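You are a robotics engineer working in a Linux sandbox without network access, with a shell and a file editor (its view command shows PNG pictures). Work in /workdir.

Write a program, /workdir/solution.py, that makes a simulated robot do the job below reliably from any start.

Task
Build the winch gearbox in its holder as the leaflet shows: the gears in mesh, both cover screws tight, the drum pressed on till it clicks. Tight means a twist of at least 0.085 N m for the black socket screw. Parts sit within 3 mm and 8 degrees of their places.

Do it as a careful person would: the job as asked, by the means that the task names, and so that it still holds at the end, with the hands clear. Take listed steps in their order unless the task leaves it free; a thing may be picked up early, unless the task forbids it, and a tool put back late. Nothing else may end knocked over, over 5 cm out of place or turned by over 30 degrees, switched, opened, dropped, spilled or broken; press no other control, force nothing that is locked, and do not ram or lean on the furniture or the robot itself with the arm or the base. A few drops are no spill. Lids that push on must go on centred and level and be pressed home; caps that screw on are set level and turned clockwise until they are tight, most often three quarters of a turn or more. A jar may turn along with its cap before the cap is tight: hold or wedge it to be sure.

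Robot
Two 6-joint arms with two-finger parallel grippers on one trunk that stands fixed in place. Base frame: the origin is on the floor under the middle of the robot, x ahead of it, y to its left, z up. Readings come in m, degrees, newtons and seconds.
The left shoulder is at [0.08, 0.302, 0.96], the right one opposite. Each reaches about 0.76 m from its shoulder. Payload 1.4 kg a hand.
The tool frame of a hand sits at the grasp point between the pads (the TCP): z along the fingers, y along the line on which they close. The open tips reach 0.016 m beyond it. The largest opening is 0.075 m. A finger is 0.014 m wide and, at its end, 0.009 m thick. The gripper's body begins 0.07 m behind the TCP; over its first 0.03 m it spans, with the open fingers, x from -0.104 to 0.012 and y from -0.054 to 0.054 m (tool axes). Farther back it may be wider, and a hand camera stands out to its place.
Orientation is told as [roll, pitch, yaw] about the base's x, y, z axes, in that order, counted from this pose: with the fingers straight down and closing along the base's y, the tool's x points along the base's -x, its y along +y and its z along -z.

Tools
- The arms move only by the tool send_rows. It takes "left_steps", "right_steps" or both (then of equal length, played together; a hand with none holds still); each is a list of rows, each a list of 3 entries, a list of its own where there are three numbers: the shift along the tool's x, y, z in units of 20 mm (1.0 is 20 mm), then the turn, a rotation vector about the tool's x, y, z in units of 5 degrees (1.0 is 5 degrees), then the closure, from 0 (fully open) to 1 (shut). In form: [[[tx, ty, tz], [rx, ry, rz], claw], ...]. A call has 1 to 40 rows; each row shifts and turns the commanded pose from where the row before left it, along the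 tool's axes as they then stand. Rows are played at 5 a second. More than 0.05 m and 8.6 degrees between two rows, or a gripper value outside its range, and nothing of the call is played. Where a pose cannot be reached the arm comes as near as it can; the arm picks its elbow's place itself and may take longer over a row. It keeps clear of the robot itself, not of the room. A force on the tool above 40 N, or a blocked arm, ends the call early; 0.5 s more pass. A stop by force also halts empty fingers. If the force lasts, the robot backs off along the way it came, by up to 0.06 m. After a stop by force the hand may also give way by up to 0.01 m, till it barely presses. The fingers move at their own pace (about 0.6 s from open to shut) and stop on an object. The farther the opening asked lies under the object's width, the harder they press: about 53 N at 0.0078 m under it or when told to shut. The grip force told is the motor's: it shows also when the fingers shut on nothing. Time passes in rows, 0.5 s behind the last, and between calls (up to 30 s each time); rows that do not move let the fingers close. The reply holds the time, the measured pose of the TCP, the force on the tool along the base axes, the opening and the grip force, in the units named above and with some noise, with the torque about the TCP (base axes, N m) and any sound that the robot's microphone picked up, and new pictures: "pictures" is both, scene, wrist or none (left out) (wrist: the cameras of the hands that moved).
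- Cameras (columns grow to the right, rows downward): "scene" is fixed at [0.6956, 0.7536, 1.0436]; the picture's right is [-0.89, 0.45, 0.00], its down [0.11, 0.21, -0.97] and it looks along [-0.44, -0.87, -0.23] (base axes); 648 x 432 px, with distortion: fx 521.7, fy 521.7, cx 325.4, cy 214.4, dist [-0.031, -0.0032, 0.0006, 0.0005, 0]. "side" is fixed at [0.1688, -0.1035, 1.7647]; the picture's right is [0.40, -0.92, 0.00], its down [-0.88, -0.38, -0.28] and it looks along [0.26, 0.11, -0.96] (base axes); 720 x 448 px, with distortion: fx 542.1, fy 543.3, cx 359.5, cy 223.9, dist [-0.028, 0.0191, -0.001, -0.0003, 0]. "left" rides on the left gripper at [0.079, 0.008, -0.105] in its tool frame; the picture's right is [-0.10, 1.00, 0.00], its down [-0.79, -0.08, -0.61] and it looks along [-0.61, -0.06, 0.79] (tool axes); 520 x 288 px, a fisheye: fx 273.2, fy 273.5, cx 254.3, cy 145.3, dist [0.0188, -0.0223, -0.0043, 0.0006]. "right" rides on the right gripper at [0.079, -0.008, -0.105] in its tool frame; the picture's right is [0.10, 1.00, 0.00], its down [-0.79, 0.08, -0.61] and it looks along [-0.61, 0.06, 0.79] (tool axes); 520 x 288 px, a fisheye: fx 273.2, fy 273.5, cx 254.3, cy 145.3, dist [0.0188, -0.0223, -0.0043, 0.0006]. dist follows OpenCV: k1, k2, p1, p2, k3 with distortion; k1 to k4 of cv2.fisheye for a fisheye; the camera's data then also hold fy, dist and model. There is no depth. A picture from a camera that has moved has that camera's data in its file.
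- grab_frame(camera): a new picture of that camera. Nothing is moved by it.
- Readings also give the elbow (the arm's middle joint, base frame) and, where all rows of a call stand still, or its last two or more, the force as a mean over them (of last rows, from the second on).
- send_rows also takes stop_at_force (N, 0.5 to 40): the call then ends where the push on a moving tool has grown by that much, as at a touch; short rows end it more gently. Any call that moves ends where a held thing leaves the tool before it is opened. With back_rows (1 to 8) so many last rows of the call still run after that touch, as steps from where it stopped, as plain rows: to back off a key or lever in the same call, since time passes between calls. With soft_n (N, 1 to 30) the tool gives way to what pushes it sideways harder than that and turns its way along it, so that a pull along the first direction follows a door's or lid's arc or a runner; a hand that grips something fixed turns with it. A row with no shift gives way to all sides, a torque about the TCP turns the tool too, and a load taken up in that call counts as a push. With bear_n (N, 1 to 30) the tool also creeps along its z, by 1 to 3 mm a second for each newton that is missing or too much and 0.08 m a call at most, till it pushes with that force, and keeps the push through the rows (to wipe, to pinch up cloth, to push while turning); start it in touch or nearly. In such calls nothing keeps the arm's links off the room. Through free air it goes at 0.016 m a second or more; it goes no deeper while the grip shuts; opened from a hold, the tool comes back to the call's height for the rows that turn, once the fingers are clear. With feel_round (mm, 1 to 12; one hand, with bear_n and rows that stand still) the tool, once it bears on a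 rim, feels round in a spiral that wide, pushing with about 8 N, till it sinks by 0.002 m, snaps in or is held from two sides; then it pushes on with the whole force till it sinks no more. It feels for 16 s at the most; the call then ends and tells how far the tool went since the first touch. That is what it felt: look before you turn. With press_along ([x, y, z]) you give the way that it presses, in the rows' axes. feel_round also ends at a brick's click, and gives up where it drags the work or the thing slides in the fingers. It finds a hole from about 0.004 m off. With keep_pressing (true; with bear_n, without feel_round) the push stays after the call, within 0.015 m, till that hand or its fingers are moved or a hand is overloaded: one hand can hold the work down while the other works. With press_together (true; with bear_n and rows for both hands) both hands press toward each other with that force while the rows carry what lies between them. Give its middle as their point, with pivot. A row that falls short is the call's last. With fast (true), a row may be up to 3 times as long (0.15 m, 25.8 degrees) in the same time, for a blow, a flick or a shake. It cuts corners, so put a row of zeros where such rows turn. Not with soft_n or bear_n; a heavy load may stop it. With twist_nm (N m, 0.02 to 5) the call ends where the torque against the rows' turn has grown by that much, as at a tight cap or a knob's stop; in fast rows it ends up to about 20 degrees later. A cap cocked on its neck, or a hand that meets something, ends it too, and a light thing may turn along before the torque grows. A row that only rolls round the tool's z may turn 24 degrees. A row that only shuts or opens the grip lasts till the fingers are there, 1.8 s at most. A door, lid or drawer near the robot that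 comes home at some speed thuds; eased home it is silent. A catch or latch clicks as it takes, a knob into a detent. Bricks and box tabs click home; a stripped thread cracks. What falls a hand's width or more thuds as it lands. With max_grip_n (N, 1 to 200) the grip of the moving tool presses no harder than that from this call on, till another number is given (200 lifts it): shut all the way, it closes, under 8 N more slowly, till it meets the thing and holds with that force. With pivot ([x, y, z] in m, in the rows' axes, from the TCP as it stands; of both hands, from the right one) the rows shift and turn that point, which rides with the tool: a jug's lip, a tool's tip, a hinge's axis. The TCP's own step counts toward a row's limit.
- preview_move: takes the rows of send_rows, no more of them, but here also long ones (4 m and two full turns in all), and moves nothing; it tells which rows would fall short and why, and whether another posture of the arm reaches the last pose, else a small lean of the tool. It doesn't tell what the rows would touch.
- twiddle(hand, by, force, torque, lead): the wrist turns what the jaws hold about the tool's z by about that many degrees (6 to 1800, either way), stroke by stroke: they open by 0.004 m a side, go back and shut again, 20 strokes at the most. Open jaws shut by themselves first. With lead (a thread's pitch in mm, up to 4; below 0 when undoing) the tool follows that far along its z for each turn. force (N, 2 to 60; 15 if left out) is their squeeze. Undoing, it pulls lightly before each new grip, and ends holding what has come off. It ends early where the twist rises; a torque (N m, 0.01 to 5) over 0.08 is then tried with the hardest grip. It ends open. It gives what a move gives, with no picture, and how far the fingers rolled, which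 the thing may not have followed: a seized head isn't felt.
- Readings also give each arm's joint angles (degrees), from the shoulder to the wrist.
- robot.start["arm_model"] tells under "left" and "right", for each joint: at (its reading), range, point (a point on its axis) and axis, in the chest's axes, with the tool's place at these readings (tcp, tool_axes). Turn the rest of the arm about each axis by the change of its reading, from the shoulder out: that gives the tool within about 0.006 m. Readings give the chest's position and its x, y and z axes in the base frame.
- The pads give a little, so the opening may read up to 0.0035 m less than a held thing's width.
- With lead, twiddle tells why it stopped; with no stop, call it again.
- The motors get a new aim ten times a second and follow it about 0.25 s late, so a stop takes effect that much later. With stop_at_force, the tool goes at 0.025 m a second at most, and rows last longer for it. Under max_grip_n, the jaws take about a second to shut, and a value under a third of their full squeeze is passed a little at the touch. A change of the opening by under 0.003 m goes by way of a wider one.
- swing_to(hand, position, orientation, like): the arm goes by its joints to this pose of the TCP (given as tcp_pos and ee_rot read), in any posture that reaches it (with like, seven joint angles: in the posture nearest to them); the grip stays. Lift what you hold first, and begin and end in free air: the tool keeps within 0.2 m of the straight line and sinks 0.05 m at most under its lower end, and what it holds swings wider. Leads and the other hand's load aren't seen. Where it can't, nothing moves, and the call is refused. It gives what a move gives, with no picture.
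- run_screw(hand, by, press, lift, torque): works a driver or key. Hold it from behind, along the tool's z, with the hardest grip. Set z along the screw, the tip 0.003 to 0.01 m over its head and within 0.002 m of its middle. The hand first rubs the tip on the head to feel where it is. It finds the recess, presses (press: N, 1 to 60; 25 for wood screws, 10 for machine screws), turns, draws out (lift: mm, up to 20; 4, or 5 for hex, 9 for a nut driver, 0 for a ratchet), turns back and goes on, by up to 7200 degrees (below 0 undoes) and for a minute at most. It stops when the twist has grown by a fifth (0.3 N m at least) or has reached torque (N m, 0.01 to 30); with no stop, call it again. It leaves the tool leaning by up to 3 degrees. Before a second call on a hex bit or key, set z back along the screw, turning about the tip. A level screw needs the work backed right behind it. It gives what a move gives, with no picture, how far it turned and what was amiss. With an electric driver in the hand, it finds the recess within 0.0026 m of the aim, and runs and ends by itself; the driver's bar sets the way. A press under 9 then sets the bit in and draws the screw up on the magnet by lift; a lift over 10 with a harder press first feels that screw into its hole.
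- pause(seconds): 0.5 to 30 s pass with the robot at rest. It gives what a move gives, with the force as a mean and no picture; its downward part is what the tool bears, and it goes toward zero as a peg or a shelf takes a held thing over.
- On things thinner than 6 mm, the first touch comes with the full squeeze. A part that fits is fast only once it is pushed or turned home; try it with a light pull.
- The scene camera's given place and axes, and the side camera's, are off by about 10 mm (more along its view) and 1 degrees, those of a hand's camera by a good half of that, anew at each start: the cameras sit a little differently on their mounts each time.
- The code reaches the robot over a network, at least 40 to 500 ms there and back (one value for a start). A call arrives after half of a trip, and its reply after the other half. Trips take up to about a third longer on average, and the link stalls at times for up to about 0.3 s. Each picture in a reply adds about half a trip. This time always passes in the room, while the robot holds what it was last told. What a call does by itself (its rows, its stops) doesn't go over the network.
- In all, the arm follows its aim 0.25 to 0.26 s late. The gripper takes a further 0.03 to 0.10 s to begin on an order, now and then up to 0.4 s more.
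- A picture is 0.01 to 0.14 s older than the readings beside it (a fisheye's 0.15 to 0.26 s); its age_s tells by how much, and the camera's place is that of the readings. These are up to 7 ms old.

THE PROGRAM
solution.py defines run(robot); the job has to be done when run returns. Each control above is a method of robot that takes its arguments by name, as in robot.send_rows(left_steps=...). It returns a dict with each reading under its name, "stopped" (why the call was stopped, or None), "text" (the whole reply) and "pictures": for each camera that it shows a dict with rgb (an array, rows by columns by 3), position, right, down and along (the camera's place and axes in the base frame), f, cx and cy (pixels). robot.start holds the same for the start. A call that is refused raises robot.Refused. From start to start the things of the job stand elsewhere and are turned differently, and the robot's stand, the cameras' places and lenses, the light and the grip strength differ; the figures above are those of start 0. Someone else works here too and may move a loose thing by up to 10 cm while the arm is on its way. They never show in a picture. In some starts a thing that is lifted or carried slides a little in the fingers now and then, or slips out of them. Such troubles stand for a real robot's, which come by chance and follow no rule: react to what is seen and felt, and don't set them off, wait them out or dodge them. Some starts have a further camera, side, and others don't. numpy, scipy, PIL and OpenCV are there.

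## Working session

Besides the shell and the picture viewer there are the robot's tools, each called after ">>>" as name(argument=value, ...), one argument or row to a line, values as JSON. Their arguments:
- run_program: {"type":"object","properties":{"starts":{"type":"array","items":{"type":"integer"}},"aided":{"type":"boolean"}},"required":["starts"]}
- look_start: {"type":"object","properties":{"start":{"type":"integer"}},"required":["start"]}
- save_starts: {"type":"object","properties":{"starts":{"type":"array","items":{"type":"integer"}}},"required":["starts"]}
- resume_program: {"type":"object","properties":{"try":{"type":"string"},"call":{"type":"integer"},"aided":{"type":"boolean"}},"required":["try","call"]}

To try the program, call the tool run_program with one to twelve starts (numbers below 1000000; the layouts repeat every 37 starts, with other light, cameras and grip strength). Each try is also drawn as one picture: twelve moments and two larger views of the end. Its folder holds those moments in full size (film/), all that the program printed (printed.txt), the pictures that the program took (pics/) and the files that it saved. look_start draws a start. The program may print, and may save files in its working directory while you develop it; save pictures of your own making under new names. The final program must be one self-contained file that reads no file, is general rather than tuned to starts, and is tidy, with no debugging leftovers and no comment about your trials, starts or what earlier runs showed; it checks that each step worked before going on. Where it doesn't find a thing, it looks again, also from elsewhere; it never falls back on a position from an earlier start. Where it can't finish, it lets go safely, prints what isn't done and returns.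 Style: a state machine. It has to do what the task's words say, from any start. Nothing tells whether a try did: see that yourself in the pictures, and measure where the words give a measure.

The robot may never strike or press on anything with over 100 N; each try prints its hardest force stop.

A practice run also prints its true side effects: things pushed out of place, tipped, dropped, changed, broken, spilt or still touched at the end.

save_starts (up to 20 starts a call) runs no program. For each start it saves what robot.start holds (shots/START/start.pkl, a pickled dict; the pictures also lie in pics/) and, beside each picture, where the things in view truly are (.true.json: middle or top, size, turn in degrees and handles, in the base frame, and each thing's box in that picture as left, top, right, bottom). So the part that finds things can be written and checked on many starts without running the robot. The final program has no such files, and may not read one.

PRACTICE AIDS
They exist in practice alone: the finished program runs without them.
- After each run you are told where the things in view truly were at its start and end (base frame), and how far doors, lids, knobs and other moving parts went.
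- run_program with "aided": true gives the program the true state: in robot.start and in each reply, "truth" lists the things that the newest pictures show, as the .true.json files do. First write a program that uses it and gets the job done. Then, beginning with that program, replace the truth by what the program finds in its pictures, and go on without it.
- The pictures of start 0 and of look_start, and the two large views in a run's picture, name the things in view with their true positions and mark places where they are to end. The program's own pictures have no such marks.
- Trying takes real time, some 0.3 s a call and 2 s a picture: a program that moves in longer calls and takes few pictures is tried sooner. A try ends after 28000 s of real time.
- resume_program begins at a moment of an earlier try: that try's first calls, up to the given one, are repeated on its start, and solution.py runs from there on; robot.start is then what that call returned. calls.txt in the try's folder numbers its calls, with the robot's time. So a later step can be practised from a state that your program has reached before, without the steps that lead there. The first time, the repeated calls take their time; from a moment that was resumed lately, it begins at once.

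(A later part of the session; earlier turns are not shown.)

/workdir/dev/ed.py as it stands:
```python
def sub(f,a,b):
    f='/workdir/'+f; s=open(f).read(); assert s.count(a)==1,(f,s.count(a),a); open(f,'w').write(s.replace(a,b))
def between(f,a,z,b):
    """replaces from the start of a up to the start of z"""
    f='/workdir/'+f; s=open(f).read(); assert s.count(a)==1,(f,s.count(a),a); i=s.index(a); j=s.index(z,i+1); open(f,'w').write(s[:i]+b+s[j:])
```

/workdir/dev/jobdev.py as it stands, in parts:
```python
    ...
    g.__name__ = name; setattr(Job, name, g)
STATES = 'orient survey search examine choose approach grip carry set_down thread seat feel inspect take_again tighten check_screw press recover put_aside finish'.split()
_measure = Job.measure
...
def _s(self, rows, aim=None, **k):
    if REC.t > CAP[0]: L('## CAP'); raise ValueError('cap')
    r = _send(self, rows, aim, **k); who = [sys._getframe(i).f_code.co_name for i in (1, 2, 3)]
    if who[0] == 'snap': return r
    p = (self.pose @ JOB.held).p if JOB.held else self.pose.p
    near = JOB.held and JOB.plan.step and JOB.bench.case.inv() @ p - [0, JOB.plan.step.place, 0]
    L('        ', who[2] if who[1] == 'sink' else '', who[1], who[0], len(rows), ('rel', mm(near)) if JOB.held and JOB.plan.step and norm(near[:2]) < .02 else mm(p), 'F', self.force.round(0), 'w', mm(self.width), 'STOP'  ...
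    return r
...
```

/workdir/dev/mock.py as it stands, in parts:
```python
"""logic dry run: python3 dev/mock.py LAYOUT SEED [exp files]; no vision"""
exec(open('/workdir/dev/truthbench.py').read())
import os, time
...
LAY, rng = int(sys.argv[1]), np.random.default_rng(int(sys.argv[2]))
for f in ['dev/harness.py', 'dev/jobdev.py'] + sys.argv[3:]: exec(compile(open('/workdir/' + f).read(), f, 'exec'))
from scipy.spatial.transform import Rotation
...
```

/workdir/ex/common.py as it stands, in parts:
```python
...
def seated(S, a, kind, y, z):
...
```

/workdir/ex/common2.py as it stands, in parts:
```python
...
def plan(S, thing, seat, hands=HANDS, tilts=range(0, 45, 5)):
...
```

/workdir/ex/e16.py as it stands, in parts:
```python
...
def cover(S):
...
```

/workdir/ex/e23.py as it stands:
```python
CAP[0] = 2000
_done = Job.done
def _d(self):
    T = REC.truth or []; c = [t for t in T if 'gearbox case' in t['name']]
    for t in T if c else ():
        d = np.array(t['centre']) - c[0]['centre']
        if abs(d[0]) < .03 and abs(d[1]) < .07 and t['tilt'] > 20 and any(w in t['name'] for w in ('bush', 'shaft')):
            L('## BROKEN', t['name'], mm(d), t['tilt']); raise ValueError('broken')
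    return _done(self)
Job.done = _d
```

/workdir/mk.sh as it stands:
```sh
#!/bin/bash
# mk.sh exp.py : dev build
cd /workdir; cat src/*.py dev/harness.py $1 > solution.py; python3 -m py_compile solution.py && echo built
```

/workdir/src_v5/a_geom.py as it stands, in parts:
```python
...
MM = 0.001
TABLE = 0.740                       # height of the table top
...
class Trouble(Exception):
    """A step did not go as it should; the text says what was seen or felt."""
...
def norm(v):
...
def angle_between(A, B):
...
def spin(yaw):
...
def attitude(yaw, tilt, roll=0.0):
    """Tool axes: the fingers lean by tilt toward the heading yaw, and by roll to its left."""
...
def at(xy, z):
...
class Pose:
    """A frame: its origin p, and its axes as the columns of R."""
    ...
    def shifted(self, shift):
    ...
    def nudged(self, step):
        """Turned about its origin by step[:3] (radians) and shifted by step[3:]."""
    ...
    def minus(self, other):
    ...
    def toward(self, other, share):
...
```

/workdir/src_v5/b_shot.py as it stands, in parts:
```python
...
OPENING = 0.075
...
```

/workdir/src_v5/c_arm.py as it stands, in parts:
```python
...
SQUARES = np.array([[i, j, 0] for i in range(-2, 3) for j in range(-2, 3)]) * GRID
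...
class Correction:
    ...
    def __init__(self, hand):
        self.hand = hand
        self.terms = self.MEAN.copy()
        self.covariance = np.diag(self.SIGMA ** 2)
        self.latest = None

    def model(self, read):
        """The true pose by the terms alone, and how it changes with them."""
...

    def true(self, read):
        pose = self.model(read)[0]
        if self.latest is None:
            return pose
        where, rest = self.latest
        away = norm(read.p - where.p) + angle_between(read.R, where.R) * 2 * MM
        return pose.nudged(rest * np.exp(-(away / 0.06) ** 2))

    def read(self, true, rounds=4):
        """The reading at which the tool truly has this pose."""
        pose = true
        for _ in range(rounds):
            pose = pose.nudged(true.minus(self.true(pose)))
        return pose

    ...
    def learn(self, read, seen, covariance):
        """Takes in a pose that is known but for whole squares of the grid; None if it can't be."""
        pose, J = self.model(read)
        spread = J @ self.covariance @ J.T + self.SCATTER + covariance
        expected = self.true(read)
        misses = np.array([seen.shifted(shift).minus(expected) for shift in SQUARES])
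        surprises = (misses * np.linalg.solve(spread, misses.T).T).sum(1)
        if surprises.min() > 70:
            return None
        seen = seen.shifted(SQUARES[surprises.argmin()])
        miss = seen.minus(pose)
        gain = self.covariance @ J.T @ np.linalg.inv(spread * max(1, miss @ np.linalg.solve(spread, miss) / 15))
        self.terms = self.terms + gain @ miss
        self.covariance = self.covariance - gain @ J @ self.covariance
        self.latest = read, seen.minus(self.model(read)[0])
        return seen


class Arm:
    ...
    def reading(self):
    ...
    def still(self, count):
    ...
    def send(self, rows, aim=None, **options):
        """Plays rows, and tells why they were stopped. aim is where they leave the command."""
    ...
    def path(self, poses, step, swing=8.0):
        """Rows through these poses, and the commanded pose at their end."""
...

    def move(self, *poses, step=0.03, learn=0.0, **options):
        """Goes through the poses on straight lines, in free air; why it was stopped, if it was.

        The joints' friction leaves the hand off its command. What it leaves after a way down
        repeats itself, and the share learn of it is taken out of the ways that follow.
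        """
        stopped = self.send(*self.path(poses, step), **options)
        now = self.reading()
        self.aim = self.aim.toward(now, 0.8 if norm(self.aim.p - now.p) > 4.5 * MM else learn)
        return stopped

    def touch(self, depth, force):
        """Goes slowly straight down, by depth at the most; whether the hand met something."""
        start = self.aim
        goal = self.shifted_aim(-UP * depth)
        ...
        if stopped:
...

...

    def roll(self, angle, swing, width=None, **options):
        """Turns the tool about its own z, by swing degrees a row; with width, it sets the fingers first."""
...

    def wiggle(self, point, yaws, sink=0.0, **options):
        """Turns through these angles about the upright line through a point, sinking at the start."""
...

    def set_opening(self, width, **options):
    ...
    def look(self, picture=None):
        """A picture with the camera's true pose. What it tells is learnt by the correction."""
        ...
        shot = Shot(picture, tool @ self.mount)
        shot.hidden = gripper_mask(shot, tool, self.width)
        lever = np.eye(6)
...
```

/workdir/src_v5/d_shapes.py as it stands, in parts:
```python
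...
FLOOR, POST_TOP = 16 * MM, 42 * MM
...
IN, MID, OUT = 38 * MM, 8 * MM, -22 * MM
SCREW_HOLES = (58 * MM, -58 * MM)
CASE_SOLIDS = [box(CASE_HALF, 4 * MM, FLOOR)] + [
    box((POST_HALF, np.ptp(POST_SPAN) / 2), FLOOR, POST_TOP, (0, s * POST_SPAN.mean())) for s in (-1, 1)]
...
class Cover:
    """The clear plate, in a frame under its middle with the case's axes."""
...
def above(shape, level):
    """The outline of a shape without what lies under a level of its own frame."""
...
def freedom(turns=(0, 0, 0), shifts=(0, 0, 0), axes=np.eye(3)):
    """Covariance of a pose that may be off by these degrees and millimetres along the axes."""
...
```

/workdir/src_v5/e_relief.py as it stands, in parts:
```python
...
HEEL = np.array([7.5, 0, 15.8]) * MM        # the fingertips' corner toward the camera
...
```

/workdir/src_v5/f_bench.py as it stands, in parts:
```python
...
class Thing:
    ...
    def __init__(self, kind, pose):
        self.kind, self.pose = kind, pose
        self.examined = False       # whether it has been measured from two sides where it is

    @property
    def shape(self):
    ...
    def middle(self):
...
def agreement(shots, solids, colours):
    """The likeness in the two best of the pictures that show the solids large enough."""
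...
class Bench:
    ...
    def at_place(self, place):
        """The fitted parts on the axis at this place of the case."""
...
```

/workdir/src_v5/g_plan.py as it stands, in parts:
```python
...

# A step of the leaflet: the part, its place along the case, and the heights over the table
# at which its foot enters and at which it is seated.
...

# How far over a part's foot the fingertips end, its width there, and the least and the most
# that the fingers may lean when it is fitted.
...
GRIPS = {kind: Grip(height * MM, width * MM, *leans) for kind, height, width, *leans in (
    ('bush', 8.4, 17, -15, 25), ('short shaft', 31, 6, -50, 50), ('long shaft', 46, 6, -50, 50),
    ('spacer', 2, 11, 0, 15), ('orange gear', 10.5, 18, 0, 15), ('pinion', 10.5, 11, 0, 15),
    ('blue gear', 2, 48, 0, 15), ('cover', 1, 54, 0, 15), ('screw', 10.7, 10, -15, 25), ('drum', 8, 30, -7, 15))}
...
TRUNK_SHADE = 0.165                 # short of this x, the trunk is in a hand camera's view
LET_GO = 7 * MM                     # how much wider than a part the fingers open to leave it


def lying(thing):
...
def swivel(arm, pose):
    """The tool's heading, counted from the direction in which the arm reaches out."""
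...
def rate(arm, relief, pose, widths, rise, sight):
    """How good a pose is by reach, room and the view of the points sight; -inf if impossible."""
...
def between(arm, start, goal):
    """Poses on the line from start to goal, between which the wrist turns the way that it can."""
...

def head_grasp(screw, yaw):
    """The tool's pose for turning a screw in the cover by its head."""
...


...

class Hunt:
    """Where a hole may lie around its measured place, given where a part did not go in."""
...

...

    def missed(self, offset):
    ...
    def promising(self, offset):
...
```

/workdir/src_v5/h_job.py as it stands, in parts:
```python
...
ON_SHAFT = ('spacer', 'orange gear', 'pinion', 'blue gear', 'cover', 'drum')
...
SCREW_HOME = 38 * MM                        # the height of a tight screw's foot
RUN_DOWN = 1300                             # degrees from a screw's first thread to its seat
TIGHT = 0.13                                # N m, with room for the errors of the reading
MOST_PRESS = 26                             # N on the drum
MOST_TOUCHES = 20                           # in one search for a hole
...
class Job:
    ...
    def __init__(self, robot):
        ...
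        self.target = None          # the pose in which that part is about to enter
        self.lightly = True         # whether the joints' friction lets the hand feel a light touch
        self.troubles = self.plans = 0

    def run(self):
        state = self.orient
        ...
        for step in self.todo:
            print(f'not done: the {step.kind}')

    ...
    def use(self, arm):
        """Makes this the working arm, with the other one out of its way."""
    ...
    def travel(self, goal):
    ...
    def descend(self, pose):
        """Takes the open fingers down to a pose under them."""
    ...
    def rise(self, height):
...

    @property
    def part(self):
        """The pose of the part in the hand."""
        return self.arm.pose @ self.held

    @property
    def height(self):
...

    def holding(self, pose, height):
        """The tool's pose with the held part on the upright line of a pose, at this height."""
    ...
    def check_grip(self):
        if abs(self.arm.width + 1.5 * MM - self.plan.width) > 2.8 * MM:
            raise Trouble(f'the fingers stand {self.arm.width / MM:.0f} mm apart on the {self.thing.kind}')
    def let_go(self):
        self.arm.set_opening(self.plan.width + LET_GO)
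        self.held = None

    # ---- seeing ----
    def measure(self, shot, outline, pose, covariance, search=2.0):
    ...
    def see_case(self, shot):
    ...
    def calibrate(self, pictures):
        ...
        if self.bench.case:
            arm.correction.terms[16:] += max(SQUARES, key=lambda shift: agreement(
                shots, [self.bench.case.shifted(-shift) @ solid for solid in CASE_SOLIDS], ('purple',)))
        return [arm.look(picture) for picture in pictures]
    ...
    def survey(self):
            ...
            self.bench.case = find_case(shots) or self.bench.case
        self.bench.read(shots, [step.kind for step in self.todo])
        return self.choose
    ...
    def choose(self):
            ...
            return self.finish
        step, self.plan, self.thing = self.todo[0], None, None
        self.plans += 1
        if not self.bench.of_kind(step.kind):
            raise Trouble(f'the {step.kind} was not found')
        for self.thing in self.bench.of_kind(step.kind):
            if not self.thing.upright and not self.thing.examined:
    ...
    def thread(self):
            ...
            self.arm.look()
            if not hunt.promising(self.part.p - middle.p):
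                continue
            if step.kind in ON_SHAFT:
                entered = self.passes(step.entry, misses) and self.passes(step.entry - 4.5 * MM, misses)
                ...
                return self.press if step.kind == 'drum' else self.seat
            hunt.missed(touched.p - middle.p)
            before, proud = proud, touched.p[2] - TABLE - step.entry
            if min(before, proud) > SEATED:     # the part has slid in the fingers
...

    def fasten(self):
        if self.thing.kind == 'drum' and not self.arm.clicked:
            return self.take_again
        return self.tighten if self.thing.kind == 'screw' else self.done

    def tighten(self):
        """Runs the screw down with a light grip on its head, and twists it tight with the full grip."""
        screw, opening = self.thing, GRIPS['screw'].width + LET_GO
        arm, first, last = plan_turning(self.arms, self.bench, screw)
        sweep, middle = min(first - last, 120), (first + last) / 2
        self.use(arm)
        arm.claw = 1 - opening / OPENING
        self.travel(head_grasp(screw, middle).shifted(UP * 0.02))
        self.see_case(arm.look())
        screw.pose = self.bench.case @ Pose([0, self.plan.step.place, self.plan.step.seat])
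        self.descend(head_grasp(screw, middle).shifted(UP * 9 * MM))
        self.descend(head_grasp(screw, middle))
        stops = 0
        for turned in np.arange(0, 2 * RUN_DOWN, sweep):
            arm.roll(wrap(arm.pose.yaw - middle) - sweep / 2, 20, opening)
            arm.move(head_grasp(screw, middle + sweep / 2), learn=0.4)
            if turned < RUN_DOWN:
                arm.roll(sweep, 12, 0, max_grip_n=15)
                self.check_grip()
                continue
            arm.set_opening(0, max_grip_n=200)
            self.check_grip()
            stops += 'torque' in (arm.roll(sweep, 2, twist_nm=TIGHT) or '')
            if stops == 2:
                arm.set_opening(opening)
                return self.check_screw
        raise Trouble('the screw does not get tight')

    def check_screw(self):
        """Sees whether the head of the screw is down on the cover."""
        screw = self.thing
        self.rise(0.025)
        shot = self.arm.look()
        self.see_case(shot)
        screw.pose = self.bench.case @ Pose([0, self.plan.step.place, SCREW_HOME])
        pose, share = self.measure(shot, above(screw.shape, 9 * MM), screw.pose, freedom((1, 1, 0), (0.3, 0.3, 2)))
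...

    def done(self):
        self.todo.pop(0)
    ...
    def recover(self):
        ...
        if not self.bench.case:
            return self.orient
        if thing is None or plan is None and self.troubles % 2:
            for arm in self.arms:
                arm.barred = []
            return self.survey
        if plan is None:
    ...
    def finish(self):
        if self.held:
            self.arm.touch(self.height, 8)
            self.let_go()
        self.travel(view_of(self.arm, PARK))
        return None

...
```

```bash
cd /workdir
python3 - <<'EOF'
import sys; sys.path.insert(0,'/workdir/dev')
from ed import *
A='src/c_arm.py'; J='src/h_job.py'; P='src/g_plan.py'; B='src/f_bench.py'
sub(A,"        self.latest = None\n","        self.looks = []             # the latest readings, each with the pose that was seen at it\n        self.rests = []             # and with what the terms leave unexplained of that\n")
between(A,"    def true(self, read):","    def read(self, true",'''    def true(self, read):
        rest = np.zeros(6)
        for where, miss in self.rests:
            away = norm(read.p - where.p) + angle_between(read.R, where.R) * 2 * MM
            rest += (miss - rest) * np.exp(-(away / 0.06) ** 2)
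        return self.model(read)[0].nudged(rest)

''')
sub(A,"        self.latest = read, seen.minus(self.model(read)[0])\n        return seen\n",'''        self.looks = self.looks[-2:] + [(read, seen)]
        self.rests = [(where, pose.minus(self.model(where)[0])) for where, pose in self.looks]
        return seen

    def shift_base(self, shift):
        self.terms[16:] += shift
        self.looks = []
''')
sub(J,'''            arm.correction.terms[16:] += max(SQUARES, key=lambda shift: agreement(
                shots, [self.bench.case.shifted(-shift) @ solid for solid in CASE_SOLIDS], ('purple',)))''','''            arm.correction.shift_base(max(SQUARES, key=lambda shift: agreement(
                shots, [self.bench.case.shifted(-shift) @ solid for solid in CASE_SOLIDS], ('purple',))))''')
between(A,"    def move(self","    def touch(self",'''    def move(self, *poses, step=0.03, learn=0.0, opening=None, **options):
        """Goes through the poses on straight lines, with the fingers set first; why it was stopped, if it was.

        The joints' friction leaves the hand off its command. What it leaves after a way down
        repeats itself, and the share learn of it is taken out of the ways that follow.
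        """
        if opening is not None:
            self.claw = 1 - opening / OPENING
        rows, aim = self.path(poses, step)
        stopped = self.send(self.still(2 * (opening is not None)) + rows, aim, **options)
        now = self.reading()
        self.aim = self.aim.toward(now, 0.8 if norm(self.aim.p - now.p) > 4.5 * MM else learn)
        return stopped

''')
between(A,"    def roll(self","    def wiggle(self",'''    def twist(self, angle, torque):
        """Turns the tool slowly about its own z, by angle at the most; whether it met this torque."""
        count = int(np.ceil(angle / 2))
        rows = [[[0, 0, 0], [0, 0, angle / count / 5], self.claw]] * count
        return 'torque' in (self.send(rows, self.aim @ Pose([0, 0, 0], spin(angle)), twist_nm=torque) or '')

''')
between(P,"# A step of the leaflet","# How far over a part's foot",'''# A step of the leaflet: the work, the part, its place along the case, and the heights over the
# table at which its foot enters and at which it is seated. Both screws have to be in their
# threads before one of them clamps the cover.
Step = collections.namedtuple('Step', 'work kind place entry seat')
LEAFLET = [Step(work, kind, place, entry * MM, seat * MM) for work, kind, place, entry, seat in (
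    *(('fit', 'bush', place, 16, 8) for place in (IN, OUT, MID)),
    *(('fit', 'short shaft', place, 21.5, 7.5) for place in (IN, MID)),
    ('fit', 'long shaft', OUT, 21.5, 7.5),
    ('fit', 'spacer', OUT, 65.5, 21.5),
    ('fit', 'orange gear', MID, 50.5, 21.5),
    ('fit', 'pinion', IN, 50.5, 21.5),
    ('fit', 'blue gear', OUT, 65.5, 30.5),
    ('fit', 'cover', 0, 65.5, 42),
    *(('fit', 'screw', place, 48, 42) for place in SCREW_HOLES),
    ('start', 'screw', SCREW_HOLES[1], 48, 42),
    *(('tighten', 'screw', place, 48, 42) for place in SCREW_HOLES),
    ('fit', 'drum', OUT, 65.5, 52))]

''')
between(P,"def head_grasp(","class Hunt",'''def head_grasp(point, yaw, gap=2.5 * MM):
    """The tool's pose for turning a screw at this point by its head, with the fingertips so far over the cover."""
    return Pose(at(point, TABLE + POST_TOP + Cover.height + gap + HEEL[2]), attitude(yaw, 0))


def plan_turning(arms, bench, screw):
    """The arm, and the headings from and to which its upright fingers can turn a screw clockwise."""
    relief, widths = bench.relief([screw]), (GRIPS['screw'].width, ROUND_HEAD + 2 * MM)
    point = head_grasp(screw.pose.p, 0).p
    yaws, options = np.arange(-130, 131, 10), []
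    for arm in arms:
        ahead = -swivel(arm, Pose(point))
        merits = np.array([rate(arm, relief, head_grasp(point, ahead + yaw), widths, 0.02, point[None]) for yaw in yaws])
        options += [(merits[k:k + count].mean() + 0.5 * count, arm, ahead + yaws[k + count - 1], ahead + yaws[k])
                    for count in range(4, 14) for k in range(len(yaws) - count + 1)]
    merit, *plan = max(options, key=lambda option: option[0])
    if merit == -np.inf:
        raise Trouble('there is no room to turn the screw')
    return plan


''')
sub(P,"LET_GO = 7 * MM                     # how much wider than a part the fingers open to leave it\n","LET_GO = 7 * MM                     # how much wider than a part the fingers open to leave it\nROUND_HEAD = 20 * MM                # the opening with which they go round a screw's head\n")
sub(B,"        self.examined = False       # whether it has been measured from two sides where it is\n","        self.examined = False       # whether it has been measured from two sides where it is\n        self.turned = 0.0           # the degrees by which a screw has been turned in its hole\n")
sub(J,"RUN_DOWN = 1300                             # degrees from a screw's first thread to its seat\n","RUN_DOWN = 1300                             # degrees from a screw's first thread to its seat\nSTARTED = 300                               # degrees after which its thread holds it\n")
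sub(J,"print(f'not done: the {step.kind}')","print(f'not done: {step.work} the {step.kind}')")
sub(J,"        self.lightly = True         # whether","        self.stroke = None          # the headings from and to which the hand turns a screw\n        self.lightly = True         # whether")
sub(J,"[step.kind for step in self.todo])","[step.kind for step in self.todo if step.work == 'fit'])")
sub(J,"        self.plans += 1\n        if not self.bench.of_kind","        self.plans += 1\n        if step.work != 'fit':\n            return self.reach_screw\n        if not self.bench.of_kind")
sub(J,"        if abs(self.arm.width + 1.5 * MM - self.plan.width) > 2.8 * MM:","        if abs(self.arm.width + 1.5 * MM - (self.plan or GRIPS['screw']).width) > 2.8 * MM:")
sub(J,'''            if not hunt.promising(self.part.p - middle.p):
                continue
''','''            poised = self.part
            if not hunt.promising(poised.p - middle.p):
                continue
''')
sub(J,"            hunt.missed(touched.p - middle.p)\n","            hunt.missed(poised.toward(touched, 0.5 if step.kind in ON_SHAFT else 0.8).p - middle.p)\n")
between(J,"    def fasten(self):","    def done(self):",'''    def fasten(self):
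        return self.take_again if self.thing.kind == 'drum' and not self.arm.clicked else self.done

    # ---- states: turning a screw ----

    def reach_screw(self):
        """Sees the screw from both ends of a stroke, and puts the open fingers around its head."""
        step = self.todo[0]
        screw = self.thing = self.bench.at_place(step.place)[-1]
        arm, *self.stroke = plan_turning(self.arms, self.bench, screw)
        self.use(arm)
        arm.claw, fits = 1 - ROUND_HEAD / OPENING, []
        for yaw in self.stroke[::-1]:
            self.travel(head_grasp(screw.pose.p, yaw, 0.025))
            shot = arm.look()
            self.see_case(shot)
            screw.pose = self.bench.case @ Pose([0, step.place, SCREW_HOME + self.sticking_out()])
            fits.append(self.measure(shot, above(screw.shape, 9 * MM), screw.pose, freedom((1, 1, 0), (1.5, 1.5, 0.3))))
        seen, share = max(fits, key=lambda fit: fit[1])
        if share < 0.35 and self.troubles:
            self.bench.fitted.remove(screw)
            self.todo.insert(0, step._replace(work='fit'))
            screw.turned = 0.0
            return self.search
        beside = share > 0.5 and not screw.turned and norm(seen.p - screw.pose.p) > 1.5 * MM
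        for gap in (10 * MM, 3 * MM):
            self.descend(head_grasp((seen if beside else screw.pose).p, self.stroke[0], gap + 0.7 * self.sticking_out()))
        return self.run_down

    def sticking_out(self):
        """How far the head of the screw is over the cover, by the turns that it has had."""
        return 3 * MM * max(0.0, 1 - self.thing.turned / RUN_DOWN)

    def run_down(self):
        """Turns the screw stroke by stroke, with a light grip on its head."""
        arm, screw, (first, last) = self.arm, self.thing, self.stroke
        starting = self.todo[0].work == 'start'
        while screw.turned < (STARTED if starting else RUN_DOWN):
            gap = 3 * MM + 0.7 * self.sticking_out()
            arm.move(head_grasp(screw.pose.p, last, gap), opening=0, max_grip_n=15)
            self.check_grip()
            screw.turned += first - last
            arm.move(head_grasp(screw.pose.p, first, gap), opening=ROUND_HEAD, learn=0.4)
        return self.done if starting else self.tighten

    def tighten(self):
        """Twists the screw with the full grip, till two strokes have met the torque."""
        arm, (first, last), stops = self.arm, self.stroke, 0
        for _ in np.arange(0, RUN_DOWN, first - last):
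            arm.move(head_grasp(self.thing.pose.p, first), opening=ROUND_HEAD, learn=0.4)
            arm.set_opening(0, max_grip_n=200)
            self.check_grip()
            stops += arm.twist(first - last, TIGHT)
            if stops == 2:
                arm.set_opening(ROUND_HEAD)
                return self.check_screw
        raise Trouble('the screw does not get tight')

    def check_screw(self):
        """Sees whether the head of the screw is down on the cover."""
        screw = self.thing
        self.rise(0.025)
        shot = self.arm.look()
        self.see_case(shot)
        screw.pose = self.bench.case @ Pose([0, self.todo[0].place, SCREW_HOME])
        pose, share = self.measure(shot, above(screw.shape, 9 * MM), screw.pose, freedom((1, 1, 0), (0.3, 0.3, 2)))
        if share > 0.4 and pose.p[2] > screw.pose.p[2] + 2 * MM and self.troubles < 2:
            screw.turned = STARTED
            raise Trouble('the head of the screw is not down')
        return self.done

''')
sub(J,'''            return self.orient
        if thing is None''','''            return self.orient
        if self.stroke:
            arm.set_opening(ROUND_HEAD)
            return self.choose
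        if thing is None''')
sub(J,"        step, self.plan, self.thing = self.todo[0], None, None\n","        step, self.plan, self.thing, self.stroke = self.todo[0], None, None, None\n")
sub(J,"            screw.turned = 0.0\n            return self.search\n","            screw.turned, self.stroke = 0.0, None\n            return self.search\n")
sub('dev/jobdev.py',"take_again tighten","take_again reach_screw run_down tighten")
sub('dev/jobdev.py',"if who[0] == 'roll' else ''","if who[0] == 'twist' or who[1] == 'run_down' else ''")
EOF
grep -n "latest" src/*.py dev/*.py | head; cat dev/mock.py | head -120
```

```text
src/c_arm.py:63:        self.looks = []             # the latest readings, each with the pose that was seen at it
"""logic dry run: python3 dev/mock.py LAYOUT SEED [exp files]; no vision"""
exec(open('/workdir/dev/truthbench.py').read())
import os, time
os.makedirs('/tmp/mock', exist_ok=True); os.chdir('/tmp/mock')
LAY, rng = int(sys.argv[1]), np.random.default_rng(int(sys.argv[2]))
for f in ['dev/harness.py', 'dev/jobdev.py'] + sys.argv[3:]: exec(compile(open('/workdir/' + f).read(), f, 'exec'))
from scipy.spatial.transform import Rotation
TRUE, _ = full_bench(LAY); ERR = float(os.environ.get('ERR', .7)); SLIP = float(os.environ.get('SLIP', 0))
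class Mock:
    class Refused(Exception): pass
    def __init__(s):
        s.start = pickle.load(open(f'/workdir/shots/{LAY}/start.pkl', 'rb')); s.t = 0
        s.pose = {h: Arm(s, h).reading() for h in HANDS}; s.w = {h: .075 for h in HANDS}; s.held = None; s.fit = []
    def reply(s, stopped=None, text=''):
        o = {'t': s.t, 'stopped': stopped, 'text': text, 'pictures': {h: s.start['pictures'][h] for h in HANDS}}
        for h in HANDS:
            o.update({h + '_tcp_pos': s.pose[h].p.tolist(), h + '_ee_rot': Rotation.from_matrix(s.pose[h].R @ FINGERS_DOWN).as_euler('xyz', degrees=True).tolist(), h + '_gripper_width': s.w[h], h + '_wrist_force': [0, 0, 0], h + '_wrist_torque': [0, 0, 0], h + '_gripper_force': 0})
        return o
    def floor(s, th, p, was):
        l = TRUE.case.inv() @ p
        for st in LEAFLET:
            off = norm(l[:2] - [0, st.place])
            if st.kind == th.kind and off < .006:
                if was > TABLE + st.entry - .001 and off > .001: return TABLE + st.entry
                if st.kind in CATCHES and was > TABLE + st.seat + .008 and s.teeth: return TABLE + st.seat + .009
                return TABLE + st.seat
        return TABLE
    def send_rows(s, left_steps=None, right_steps=None, **k):
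        h, rows = ('left', left_steps) if left_steps else ('right', right_steps); assert 0 < len(rows) <= 40; s.t += 1.1; s.teeth = rng.random() < .5
        for t, r, c in rows:
            t, r = np.array(t) * .02, np.array(r) * 5; assert norm(t) <= .0501 and (norm(r) <= 8.6 or (norm(r[:2]) + norm(t) < 1e-6 and norm(r) <= 24)) and 0 <= c <= 1, (t, r, c); s.t += .2
            old = s.pose[h]; new = old @ Pose(t, turn(np.radians(r))); s.pose[h] = new; w = OPENING * (1 - c)
            if s.held and s.held[0] == h:
                _, th, rel = s.held
                slip = norm(t) > .01 and rng.random() < SLIP
                if w > s.w[h] + .002 or slip:
                    p = (old @ rel).p; s.teeth = rng.random() < .2; z = s.floor(th, p, p[2]); s.held = None
                    if z > TABLE: th.pose = Pose(at(p, z), spin(th.pose.yaw))
                    elif slip:
                        rl = TRUE.relief([th])
                        while True:
                            q = laid(th.kind, p + at(rng.normal(0, .04, 2), 0), rng.uniform(0, 360), rng.choice(LEANS[th.kind])).on_level(TABLE)
                            if q.middle[0] > .2 and rl.under(q.pose @ q.shape.skin(), 3).max() <= TABLE: break
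                        th.pose = q.pose; L('#### SLIP', th.kind, mm(q.middle), round(q.pose.yaw), round(q.lean))
                    else: th.pose = th.rested().pose
                    if c == 1: s.w[h] = 0; return s.reply('the held thing left the tool')
                else:
                    th.pose = new @ rel; z = s.floor(th, th.pose.p, (old @ rel).p[2])
                    if th.underside < z - 1e-4:
                        s.pose[h] = new.shifted(UP * (z - th.underside)); th.pose = s.pose[h] @ rel
                        if 'stop_at_force' in k: return s.reply('the force on the tool changed by as much as was asked')
                    continue
            tip = new @ np.array([0, 0, .0125])
            near = [th for th in TRUE.loose if norm((th.middle - tip)[:2]) < (.014 if th.upright and th.kind != 'cover' else .03) and th.underside - .002 < min((new @ HEEL)[2], (new @ TOE)[2]) < max(s_[:, 2].max() for s_ in th.solids())]
            if near and w < s.w[h] - .001 and c == 1 and s.w[h] > grip_of(near[0]).width:
                th = min(near, key=lambda th: abs(tip[2] - th.pose.p[2] - GRIPS[th.kind].height)); s.w[h] = grip_of(th).width - .0015
                if th.kind in REVERSIBLE and th.pose.R[:, 2] @ JOB.thing.pose.R[:, 2] < 0: th.reverse()
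                s.held = h, th, between_pads(th, new); continue
            s.w[h] = w
            if w < .0095 and 'stop_at_force' in k:
                low = (new @ HEEL)[2]; tops = [th.pose.p[2] + th.shape.height for th in TRUE.loose if norm((th.middle - tip)[:2]) < .012 and (w < .005 or 'shaft' not in th.kind)]
                if tops and low < max(tops): s.pose[h] = new.shifted(UP * (max(tops) - low)); return s.reply('the force on the tool changed by as much as was asked')
        if 'twist_nm' in k and rng.random() < .5: return s.reply('the torque grew')
        return dict(s.reply(), heard='snap' if s.held and s.held[1].kind == 'drum' and s.held[1].pose.p[2] < .7925 and rng.random() < .5 else None)
    def grab_frame(s, camera): return s.reply()
    def preview_move(s, **k): return s.reply()
    def pause(s, seconds): return s.reply()
    def twiddle(s, hand, **k): s.w[hand] = .018; return s.reply(None, 'twist')
Correction.true = lambda s, p: p; Correction.read = lambda s, p, rounds=4: p
def _look(self, picture=None):
    sh = Shot(self.robot.start['pictures'][self.hand], self.pose @ self.nominal); sh.tool = self.pose; sh.located = True; return sh
Arm.look = _look; Arm.snap = lambda s: None; zoomed = lambda *a, **k: None
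align = lambda shot, outline, pose, cov, search=0: (pose, .7)
def _see(self, shot, doubt):
    thing = self.thing
    c = [t for t in TRUE.loose if t.kind == thing.kind and norm(t.middle - thing.middle) < .01]
    if not c: raise Trouble('not where it was')
    thing.pose = thing.pose.shifted(c[0].middle - thing.middle + at(rng.normal(0, ERR * MM, 2), 0))
Job.see_thing = _see; Job.is_screw = lambda *a: False
def _loose(self): return [Thing(t.kind, Pose(t.pose.p, t.pose.R)) for t in TRUE.loose if not covers(TRUE.case, CASE_HALF, t.middle)]
def orient(self):
    for a in self.arms: a.mount = a.nominal
    self.use(self.arms[0]); self.bench = copy.copy(TRUE); self.bench.fitted = []; return self.survey
def survey(self): self.bench.loose = _loose(self); return self.choose
def _again(self, shots, lost):
    self.loose = [t for t in self.loose if t is not lost]
    c = [t for t in _loose(self) if t.kind == lost.kind and all(norm(t.middle - o.middle) > .005 for o in self.loose)]
    if c: lost.pose = min(c, key=lambda t: norm(t.middle - lost.middle)).pose
    self.loose.append(lost); return bool(c)
Job.orient = orient; Job.survey = survey; Bench.find_again = _again
t0 = time.time(); run(Mock()); print('sim', round(REC.t), 'calls', REC.n, 'real', round(time.time() - t0), 'left', len(JOB.todo))
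```

```bash
cd /workdir && python3 - <<'EOF'
import sys; sys.path.insert(0,'/workdir/dev')
from ed import *
J='src/h_job.py'
sub(J,"        raise Trouble('the screw does not get tight')","        self.thing.turned = 0.0\n        raise Trouble('the screw does not get tight')")
sub(J,"        self.arm.set_opening(self.plan.width + LET_GO)\n        self.held = None\n","        self.arm.set_opening(self.width + LET_GO)\n        self.held = None\n")
sub(J,"(self.plan or GRIPS['screw']).width)","self.width)")
sub(J,'''    def holding(self''','''    @property
    def width(self):
        """How wide the thing is where it is gripped."""
        return (self.plan or GRIPS['screw']).width

    def holding(self''')
sub(J,'''            self.arm.touch(self.height, 8)
            self.let_go()
''','''            self.arm.touch(self.height, 8)
        if self.held or self.stroke:
            self.let_go()
''')
sub(J,"        self.troubles = self.plans = 0\n        return self.choose","        self.troubles = self.plans = 0\n        self.stroke = None\n        return self.choose")
EOF
python3 dev/mock.py 10 1 ex/none.py; grep -n "==\|TROUBLE" /tmp/mock/log.txt | tail -32 | cut -c1-100
```

```text
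sim 862 calls 256 real 20 left 0
301: 146  413.2 == grip screw
305: 149  418.1 == carry screw
308: 150  422.4 == thread screw
311: 152  427.8 == seat screw
313: 153  429.3 == inspect screw
318: 154  432.0 == choose screw
319: 154  432.0 == reach_screw screw
329: 159  454.9 == run_down screw
336: 165  483.1 == choose screw
337: 165  483.1 == reach_screw screw
346: 169  500.9 == run_down screw
369: 191  604.3 == tighten screw
382: 202  652.6 == check_screw screw
386: 203  655.1 == choose screw
387: 203  655.1 == reach_screw screw
396: 207  670.9 == run_down screw
413: 223  746.1 == tighten screw
423: 230  774.2 == check_screw screw
427: 231  776.7 == choose drum
429: 231  776.7 == approach drum
432: 233  788.1 == grip drum
437: 236  796.8 == carry drum
439: 237  803.1 == set_down drum
442: 239  808.1 == choose drum
444: 239  808.1 == approach drum
447: 241  822.1 == grip drum
452: 244  827.4 == carry drum
455: 245  834.5 == thread drum
459: 248  842.2 == press drum
466: 254  854.0 == inspect drum
471: 255  856.7 == choose 
472: 255  856.7 == finish 
```

```bash
cd /workdir && ./mk.sh "dev/jobdev.py ex/e23.py"
```

```text
built
```

>>> run_program(
  starts=[16,23,27,8],
  aided=true,
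)

```text
start 16: the program ran to its end; ended at 1106 s after 441 calls; force stops 0; side effects: none; picture: runs/036_start16/film.png
truly, at the start (base frame, m): bronze bush middle [0.383, 0.284, 0.747], turned -82.0 degrees; short steel shaft middle [0.542, 0.271, 0.769], turned -88.0 degrees; bronze bush middle [0.298, 0.05, 0.747], turned -178.0 degrees; short steel shaft middle [0.544, 0.237, 0.769], turned -88.0 degrees; bronze bush middle [0.581, 0.04, 0.747], turned 123.0 degrees; long steel shaft middle [0.545, 0.203, 0.777], turned -88.0 degrees; black spacer middle [0.388, -0.09, 0.744], turned -61.0 degrees; orange double gear middle [0.312, -0.141, 0.749], turned 81.0 degrees; white pinion middle [0.337, 0.288, 0.749], turned 52.0 degrees; blue output gear middle [0.402, -0.167, 0.744], turned -89.0 degrees; clear gearbox cover middle [0.566, -0.074, 0.753], turned -53.0 degrees; black socket screw middle [0.307, 0.153, 0.748], turned -180.0 degrees; black socket screw middle [0.613, 0.077, 0.748], turned -119.0 degrees; red winch drum middle [0.416, 0.193, 0.751], turned -28.0 degrees; purple gearbox case middle [0.38, 0.05, 0.763], turned -90.0 degrees; teal mailer right inner wall middle [0.388, 0.584, 0.741], turned to -0.0 degrees (shut 90.0, open 0.0)
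truly, at the end (base frame, m): bronze bush middle [0.381, 0.088, 0.755], turned -164.0 degrees; short steel shaft middle [0.38, 0.088, 0.77], turned -170.0 degrees; bronze bush middle [0.38, 0.028, 0.755], turned -144.0 degrees; short steel shaft middle [0.38, 0.058, 0.769], turned -172.0 degrees; bronze bush middle [0.38, 0.058, 0.755], turned 66.0 degrees; long steel shaft middle [0.379, 0.028, 0.777], turned -95.0 degrees; black spacer middle [0.38, 0.028, 0.766], turned -84.0 degrees; orange double gear middle [0.38, 0.058, 0.771], turned 141.0 degrees; white pinion middle [0.38, 0.088, 0.771], turned -30.0 degrees; blue output gear middle [0.38, 0.028, 0.775], turned -38.0 degrees; clear gearbox cover middle [0.379, 0.051, 0.785], turned -91.0 degrees; black socket screw middle [0.38, 0.108, 0.786], turned -55.0 degrees; black socket screw middle [0.38, -0.008, 0.786], turned 42.0 degrees; red winch drum middle [0.38, 0.028, 0.803], turned -52.0 degrees; address label middle [0.496, 0.44, 0.815], turned -90.0 degrees; teal mailer right inner wall middle [0.388, 0.584, 0.741], turned to -0.0 degrees (shut 90.0, open 0.0)
truly, parts that move: teal mailer right inner wall turns from 90 (shut) to 0 (open) degrees: -0 at the start, -0 to -0 on the way, -0 at the end
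approach: the blue gear is not where it was

start 23: the program ran to its end; ended at 1074 s after 412 calls; force stops 0; side effects: none; picture: runs/036_start23/film.png
truly, at the start (base frame, m): bronze bush middle [0.484, 0.219, 0.747], turned 117.0 degrees; short steel shaft middle [0.571, 0.232, 0.769], turned -91.0 degrees; bronze bush middle [0.471, 0.141, 0.747], turned 40.0 degrees; short steel shaft middle [0.571, 0.198, 0.769], turned -91.0 degrees; bronze bush middle [0.43, 0.266, 0.747], turned -176.0 degrees; long steel shaft middle [0.57, 0.164, 0.777], turned -91.0 degrees; black spacer middle [0.428, 0.198, 0.744], turned -90.0 degrees; orange double gear middle [0.355, -0.144, 0.749], turned 58.0 degrees; white pinion middle [0.323, 0.146, 0.749], turned -142.0 degrees; blue output gear middle [0.532, -0.242, 0.744], turned 19.0 degrees; clear gearbox cover middle [0.545, -0.105, 0.753], turned -84.0 degrees; black socket screw middle [0.605, -0.066, 0.748], turned 26.0 degrees; black socket screw middle [0.528, 0.196, 0.744], turned -85.0 degrees; red winch drum middle [0.322, -0.217, 0.751], turned -147.0 degrees; address label middle [0.496, 0.39, 0.815], turned -90.0 degrees; purple gearbox case middle [0.38, 0.0, 0.763], turned -90.0 degrees
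truly, at the end (base frame, m): bronze bush middle [0.38, 0.039, 0.755], turned 46.0 degrees; short steel shaft middle [0.38, 0.039, 0.77], turned -88.0 degrees; bronze bush middle [0.381, 0.009, 0.755], turned -22.0 degrees; short steel shaft middle [0.381, 0.01, 0.77], turned -125.0 degrees; bronze bush middle [0.38, -0.021, 0.755], turned -177.0 degrees; long steel shaft middle [0.38, -0.021, 0.777], turned -141.0 degrees; black spacer middle [0.38, -0.021, 0.766], turned -163.0 degrees; orange double gear middle [0.38, 0.01, 0.771], turned 128.0 degrees; white pinion middle [0.38, 0.039, 0.771], turned 160.0 degrees; blue output gear middle [0.38, -0.021, 0.775], turned 75.0 degrees; clear gearbox cover middle [0.38, 0.002, 0.785], turned -90.0 degrees; black socket screw middle [0.38, -0.057, 0.786], turned -167.0 degrees; black socket screw middle [0.38, 0.059, 0.786], turned 105.0 degrees; red winch drum middle [0.38, -0.021, 0.803], turned -123.0 degrees; teal mailer right inner wall middle [0.388, 0.534, 0.741], turned to -0.0 degrees (shut 90.0, open 0.0); teal mailer right wall top middle [0.388, 0.563, 0.741], turned to -0.0 degrees (shut 90.0, open 0.0)
truly, parts that move: teal mailer right inner wall turns from 90 (shut) to 0 (open) degrees: -0 at the start, -0 to -0 on the way, -0 at the end; teal mailer right front ear turns from 90 (shut) to 0 (open) degrees: -0 at the start, -0 to -0 on the way, -0 at the end; teal mailer right wall top turns from 90 (shut) to 0 (open) degrees: -0 at the start, -0 to -0 on the way, -0 at the end

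start 27: the program ran to its end; ended at 1358 s after 454 calls; force stops 0; side effects: none; picture: runs/036_start27/film.png
truly, at the start (base frame, m): bronze bush middle [0.444, 0.143, 0.747], turned 107.0 degrees; short steel shaft middle [0.524, 0.06, 0.769], turned -92.0 degrees; bronze bush middle [0.259, 0.015, 0.747], turned -42.0 degrees; short steel shaft middle [0.523, 0.026, 0.769], turned -92.0 degrees; bronze bush middle [0.529, 0.128, 0.747], turned -138.0 degrees; long steel shaft middle [0.522, -0.008, 0.777], turned -92.0 degrees; black spacer middle [0.239, -0.192, 0.744], turned -135.0 degrees; orange double gear middle [0.348, 0.058, 0.749], turned -124.0 degrees; white pinion middle [0.599, -0.013, 0.749], turned -79.0 degrees; blue output gear middle [0.378, -0.251, 0.744], turned 121.0 degrees; clear gearbox cover middle [0.536, -0.222, 0.753], turned -88.0 degrees; black socket screw middle [0.508, -0.162, 0.764], turned -51.0 degrees; black socket screw middle [0.306, -0.246, 0.748], turned 162.0 degrees; red winch drum middle [0.407, -0.118, 0.751], turned -130.0 degrees; teal mailer right inner wall middle [0.338, 0.434, 0.741], turned to -0.0 degrees (shut 90.0, open 0.0); teal mailer right wall top middle [0.338, 0.463, 0.741], turned to -0.0 degrees (shut 90.0, open 0.0)
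truly, at the end (base frame, m): bronze bush middle [0.33, -0.062, 0.755], turned 49.0 degrees; short steel shaft middle [0.33, -0.093, 0.769], turned -120.0 degrees; bronze bush middle [0.33, -0.122, 0.755], turned -44.0 degrees; short steel shaft middle [0.33, -0.063, 0.769], turned -81.0 degrees; bronze bush middle [0.33, -0.092, 0.755], turned -175.0 degrees; long steel shaft middle [0.33, -0.122, 0.777], turned -89.0 degrees; orange double gear middle [0.33, -0.093, 0.771], turned -51.0 degrees; white pinion middle [0.33, -0.063, 0.771], turned -25.0 degrees; blue output gear middle [0.33, -0.123, 0.775], turned -177.0 degrees; clear gearbox cover middle [0.33, -0.1, 0.785], turned -90.0 degrees; black socket screw middle [0.258, -0.037, 0.744], turned -84.0 degrees; black socket screw middle [0.33, -0.042, 0.789], turned -161.0 degrees; red winch drum middle [0.407, -0.118, 0.751], turned -130.0 degrees; teal mailer right front ear middle [0.262, 0.499, 0.741], turned to -0.0 degrees (shut 90.0, open 0.0); teal mailer right inner wall middle [0.338, 0.434, 0.741], turned to -0.0 degrees (shut 90.0, open 0.0); teal mailer right wall top middle [0.338, 0.463, 0.741], turned to -0.0 degrees (shut 90.0, open 0.0)
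truly, parts that move: teal mailer right inner wall turns from 90 (shut) to 0 (open) degrees: -0 at the start, -0 to -0 on the way, -0 at the end; teal mailer right wall top turns from 90 (shut) to 0 (open) degrees: -0 at the start, -0 to -0 on the way, -0 at the end; teal mailer right front ear turns from 90 (shut) to 0 (open) degrees: -0 at the start, -0 to -0 on the way, -0 at the end
approach: the cover is not where it was
examine: the screw is not where it was
choose: no way was found to take the screw
choose: no way was found to take the screw
choose: no way was found to take the screw
not done: fit the screw
not done: start the screw
not done: tighten the screw
not done: tighten the screw
not done: fit the drum

start 8: the program ran to its end; ended at 1168 s after 459 calls; force stops 0; side effects: none; picture: runs/036_start8/film.png
truly, at the start (base frame, m): bronze bush middle [0.264, 0.234, 0.747], turned -175.0 degrees; short steel shaft middle [0.521, 0.217, 0.769], turned -111.0 degrees; bronze bush middle [0.205, 0.056, 0.747], turned -9.0 degrees; short steel shaft middle [0.509, 0.186, 0.769], turned -111.0 degrees; bronze bush middle [0.312, 0.309, 0.747], turned 50.0 degrees; long steel shaft middle [0.497, 0.154, 0.777], turned -111.0 degrees; black spacer middle [0.201, 0.007, 0.744], turned 89.0 degrees; orange double gear middle [0.206, -0.148, 0.749], turned 87.0 degrees; white pinion middle [0.25, 0.285, 0.749], turned -86.0 degrees; blue output gear middle [0.37, 0.084, 0.744], turned 104.0 degrees; clear gearbox cover middle [0.378, -0.068, 0.753], turned -105.0 degrees; black socket screw middle [0.287, -0.065, 0.748], turned 103.0 degrees; black socket screw middle [0.311, -0.096, 0.748], turned 33.0 degrees; red winch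 drum middle [0.347, 0.207, 0.751], turned 42.0 degrees; purple gearbox case middle [0.28, 0.05, 0.763], turned -90.0 degrees; cover rest middle [0.379, -0.065, 0.745], turned -105.0 degrees
truly, at the end (base frame, m): bronze bush middle [0.289, 0.022, 0.764], turned 118.0 degrees; short steel shaft middle [0.281, 0.088, 0.77], turned 177.0 degrees; bronze bush middle [0.281, 0.058, 0.755], turned -14.0 degrees; short steel shaft middle [0.28, 0.058, 0.77], turned 178.0 degrees; bronze bush middle [0.281, 0.088, 0.755], turned -23.0 degrees; long steel shaft middle [0.305, 0.021, 0.767], turned -103.0 degrees; black spacer middle [0.3, 0.022, 0.765], turned 88.0 degrees; orange double gear middle [0.28, 0.058, 0.771], turned 129.0 degrees; white pinion middle [0.281, 0.088, 0.771], turned -96.0 degrees; blue output gear middle [0.311, 0.021, 0.768], turned 75.0 degrees; clear gearbox cover middle [0.231, 0.051, 0.751], turned -90.0 degrees; black socket screw middle [0.287, -0.065, 0.748], turned 103.0 degrees; black socket screw middle [0.311, -0.096, 0.748], turned 33.0 degrees; red winch drum middle [0.347, 0.207, 0.751], turned 42.0 degrees; address label middle [0.396, 0.44, 0.815], turned -90.0 degrees; teal mailer right inner wall middle [0.288, 0.584, 0.741], turned to -0.0 degrees (shut 90.0, open 0.0)
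truly, parts that move: teal mailer right inner wall turns from 90 (shut) to 0 (open) degrees: -0 at the start, -0 to -0 on the way, -0 at the end
take_again: the fingers stand 0 mm apart on the cover
feel: the cover is not at its place
choose: no way was found to take the cover
choose: no way was found to take the cover
choose: no way was found to take the cover
choose: no way was found to take the cover
choose: no way was found to take the cover
not done: fit the cover
not done: fit the screw
not done: fit the screw
not done: start the screw
not done: tighten the screw
not done: tighten the screw
not done: fit the drum
```

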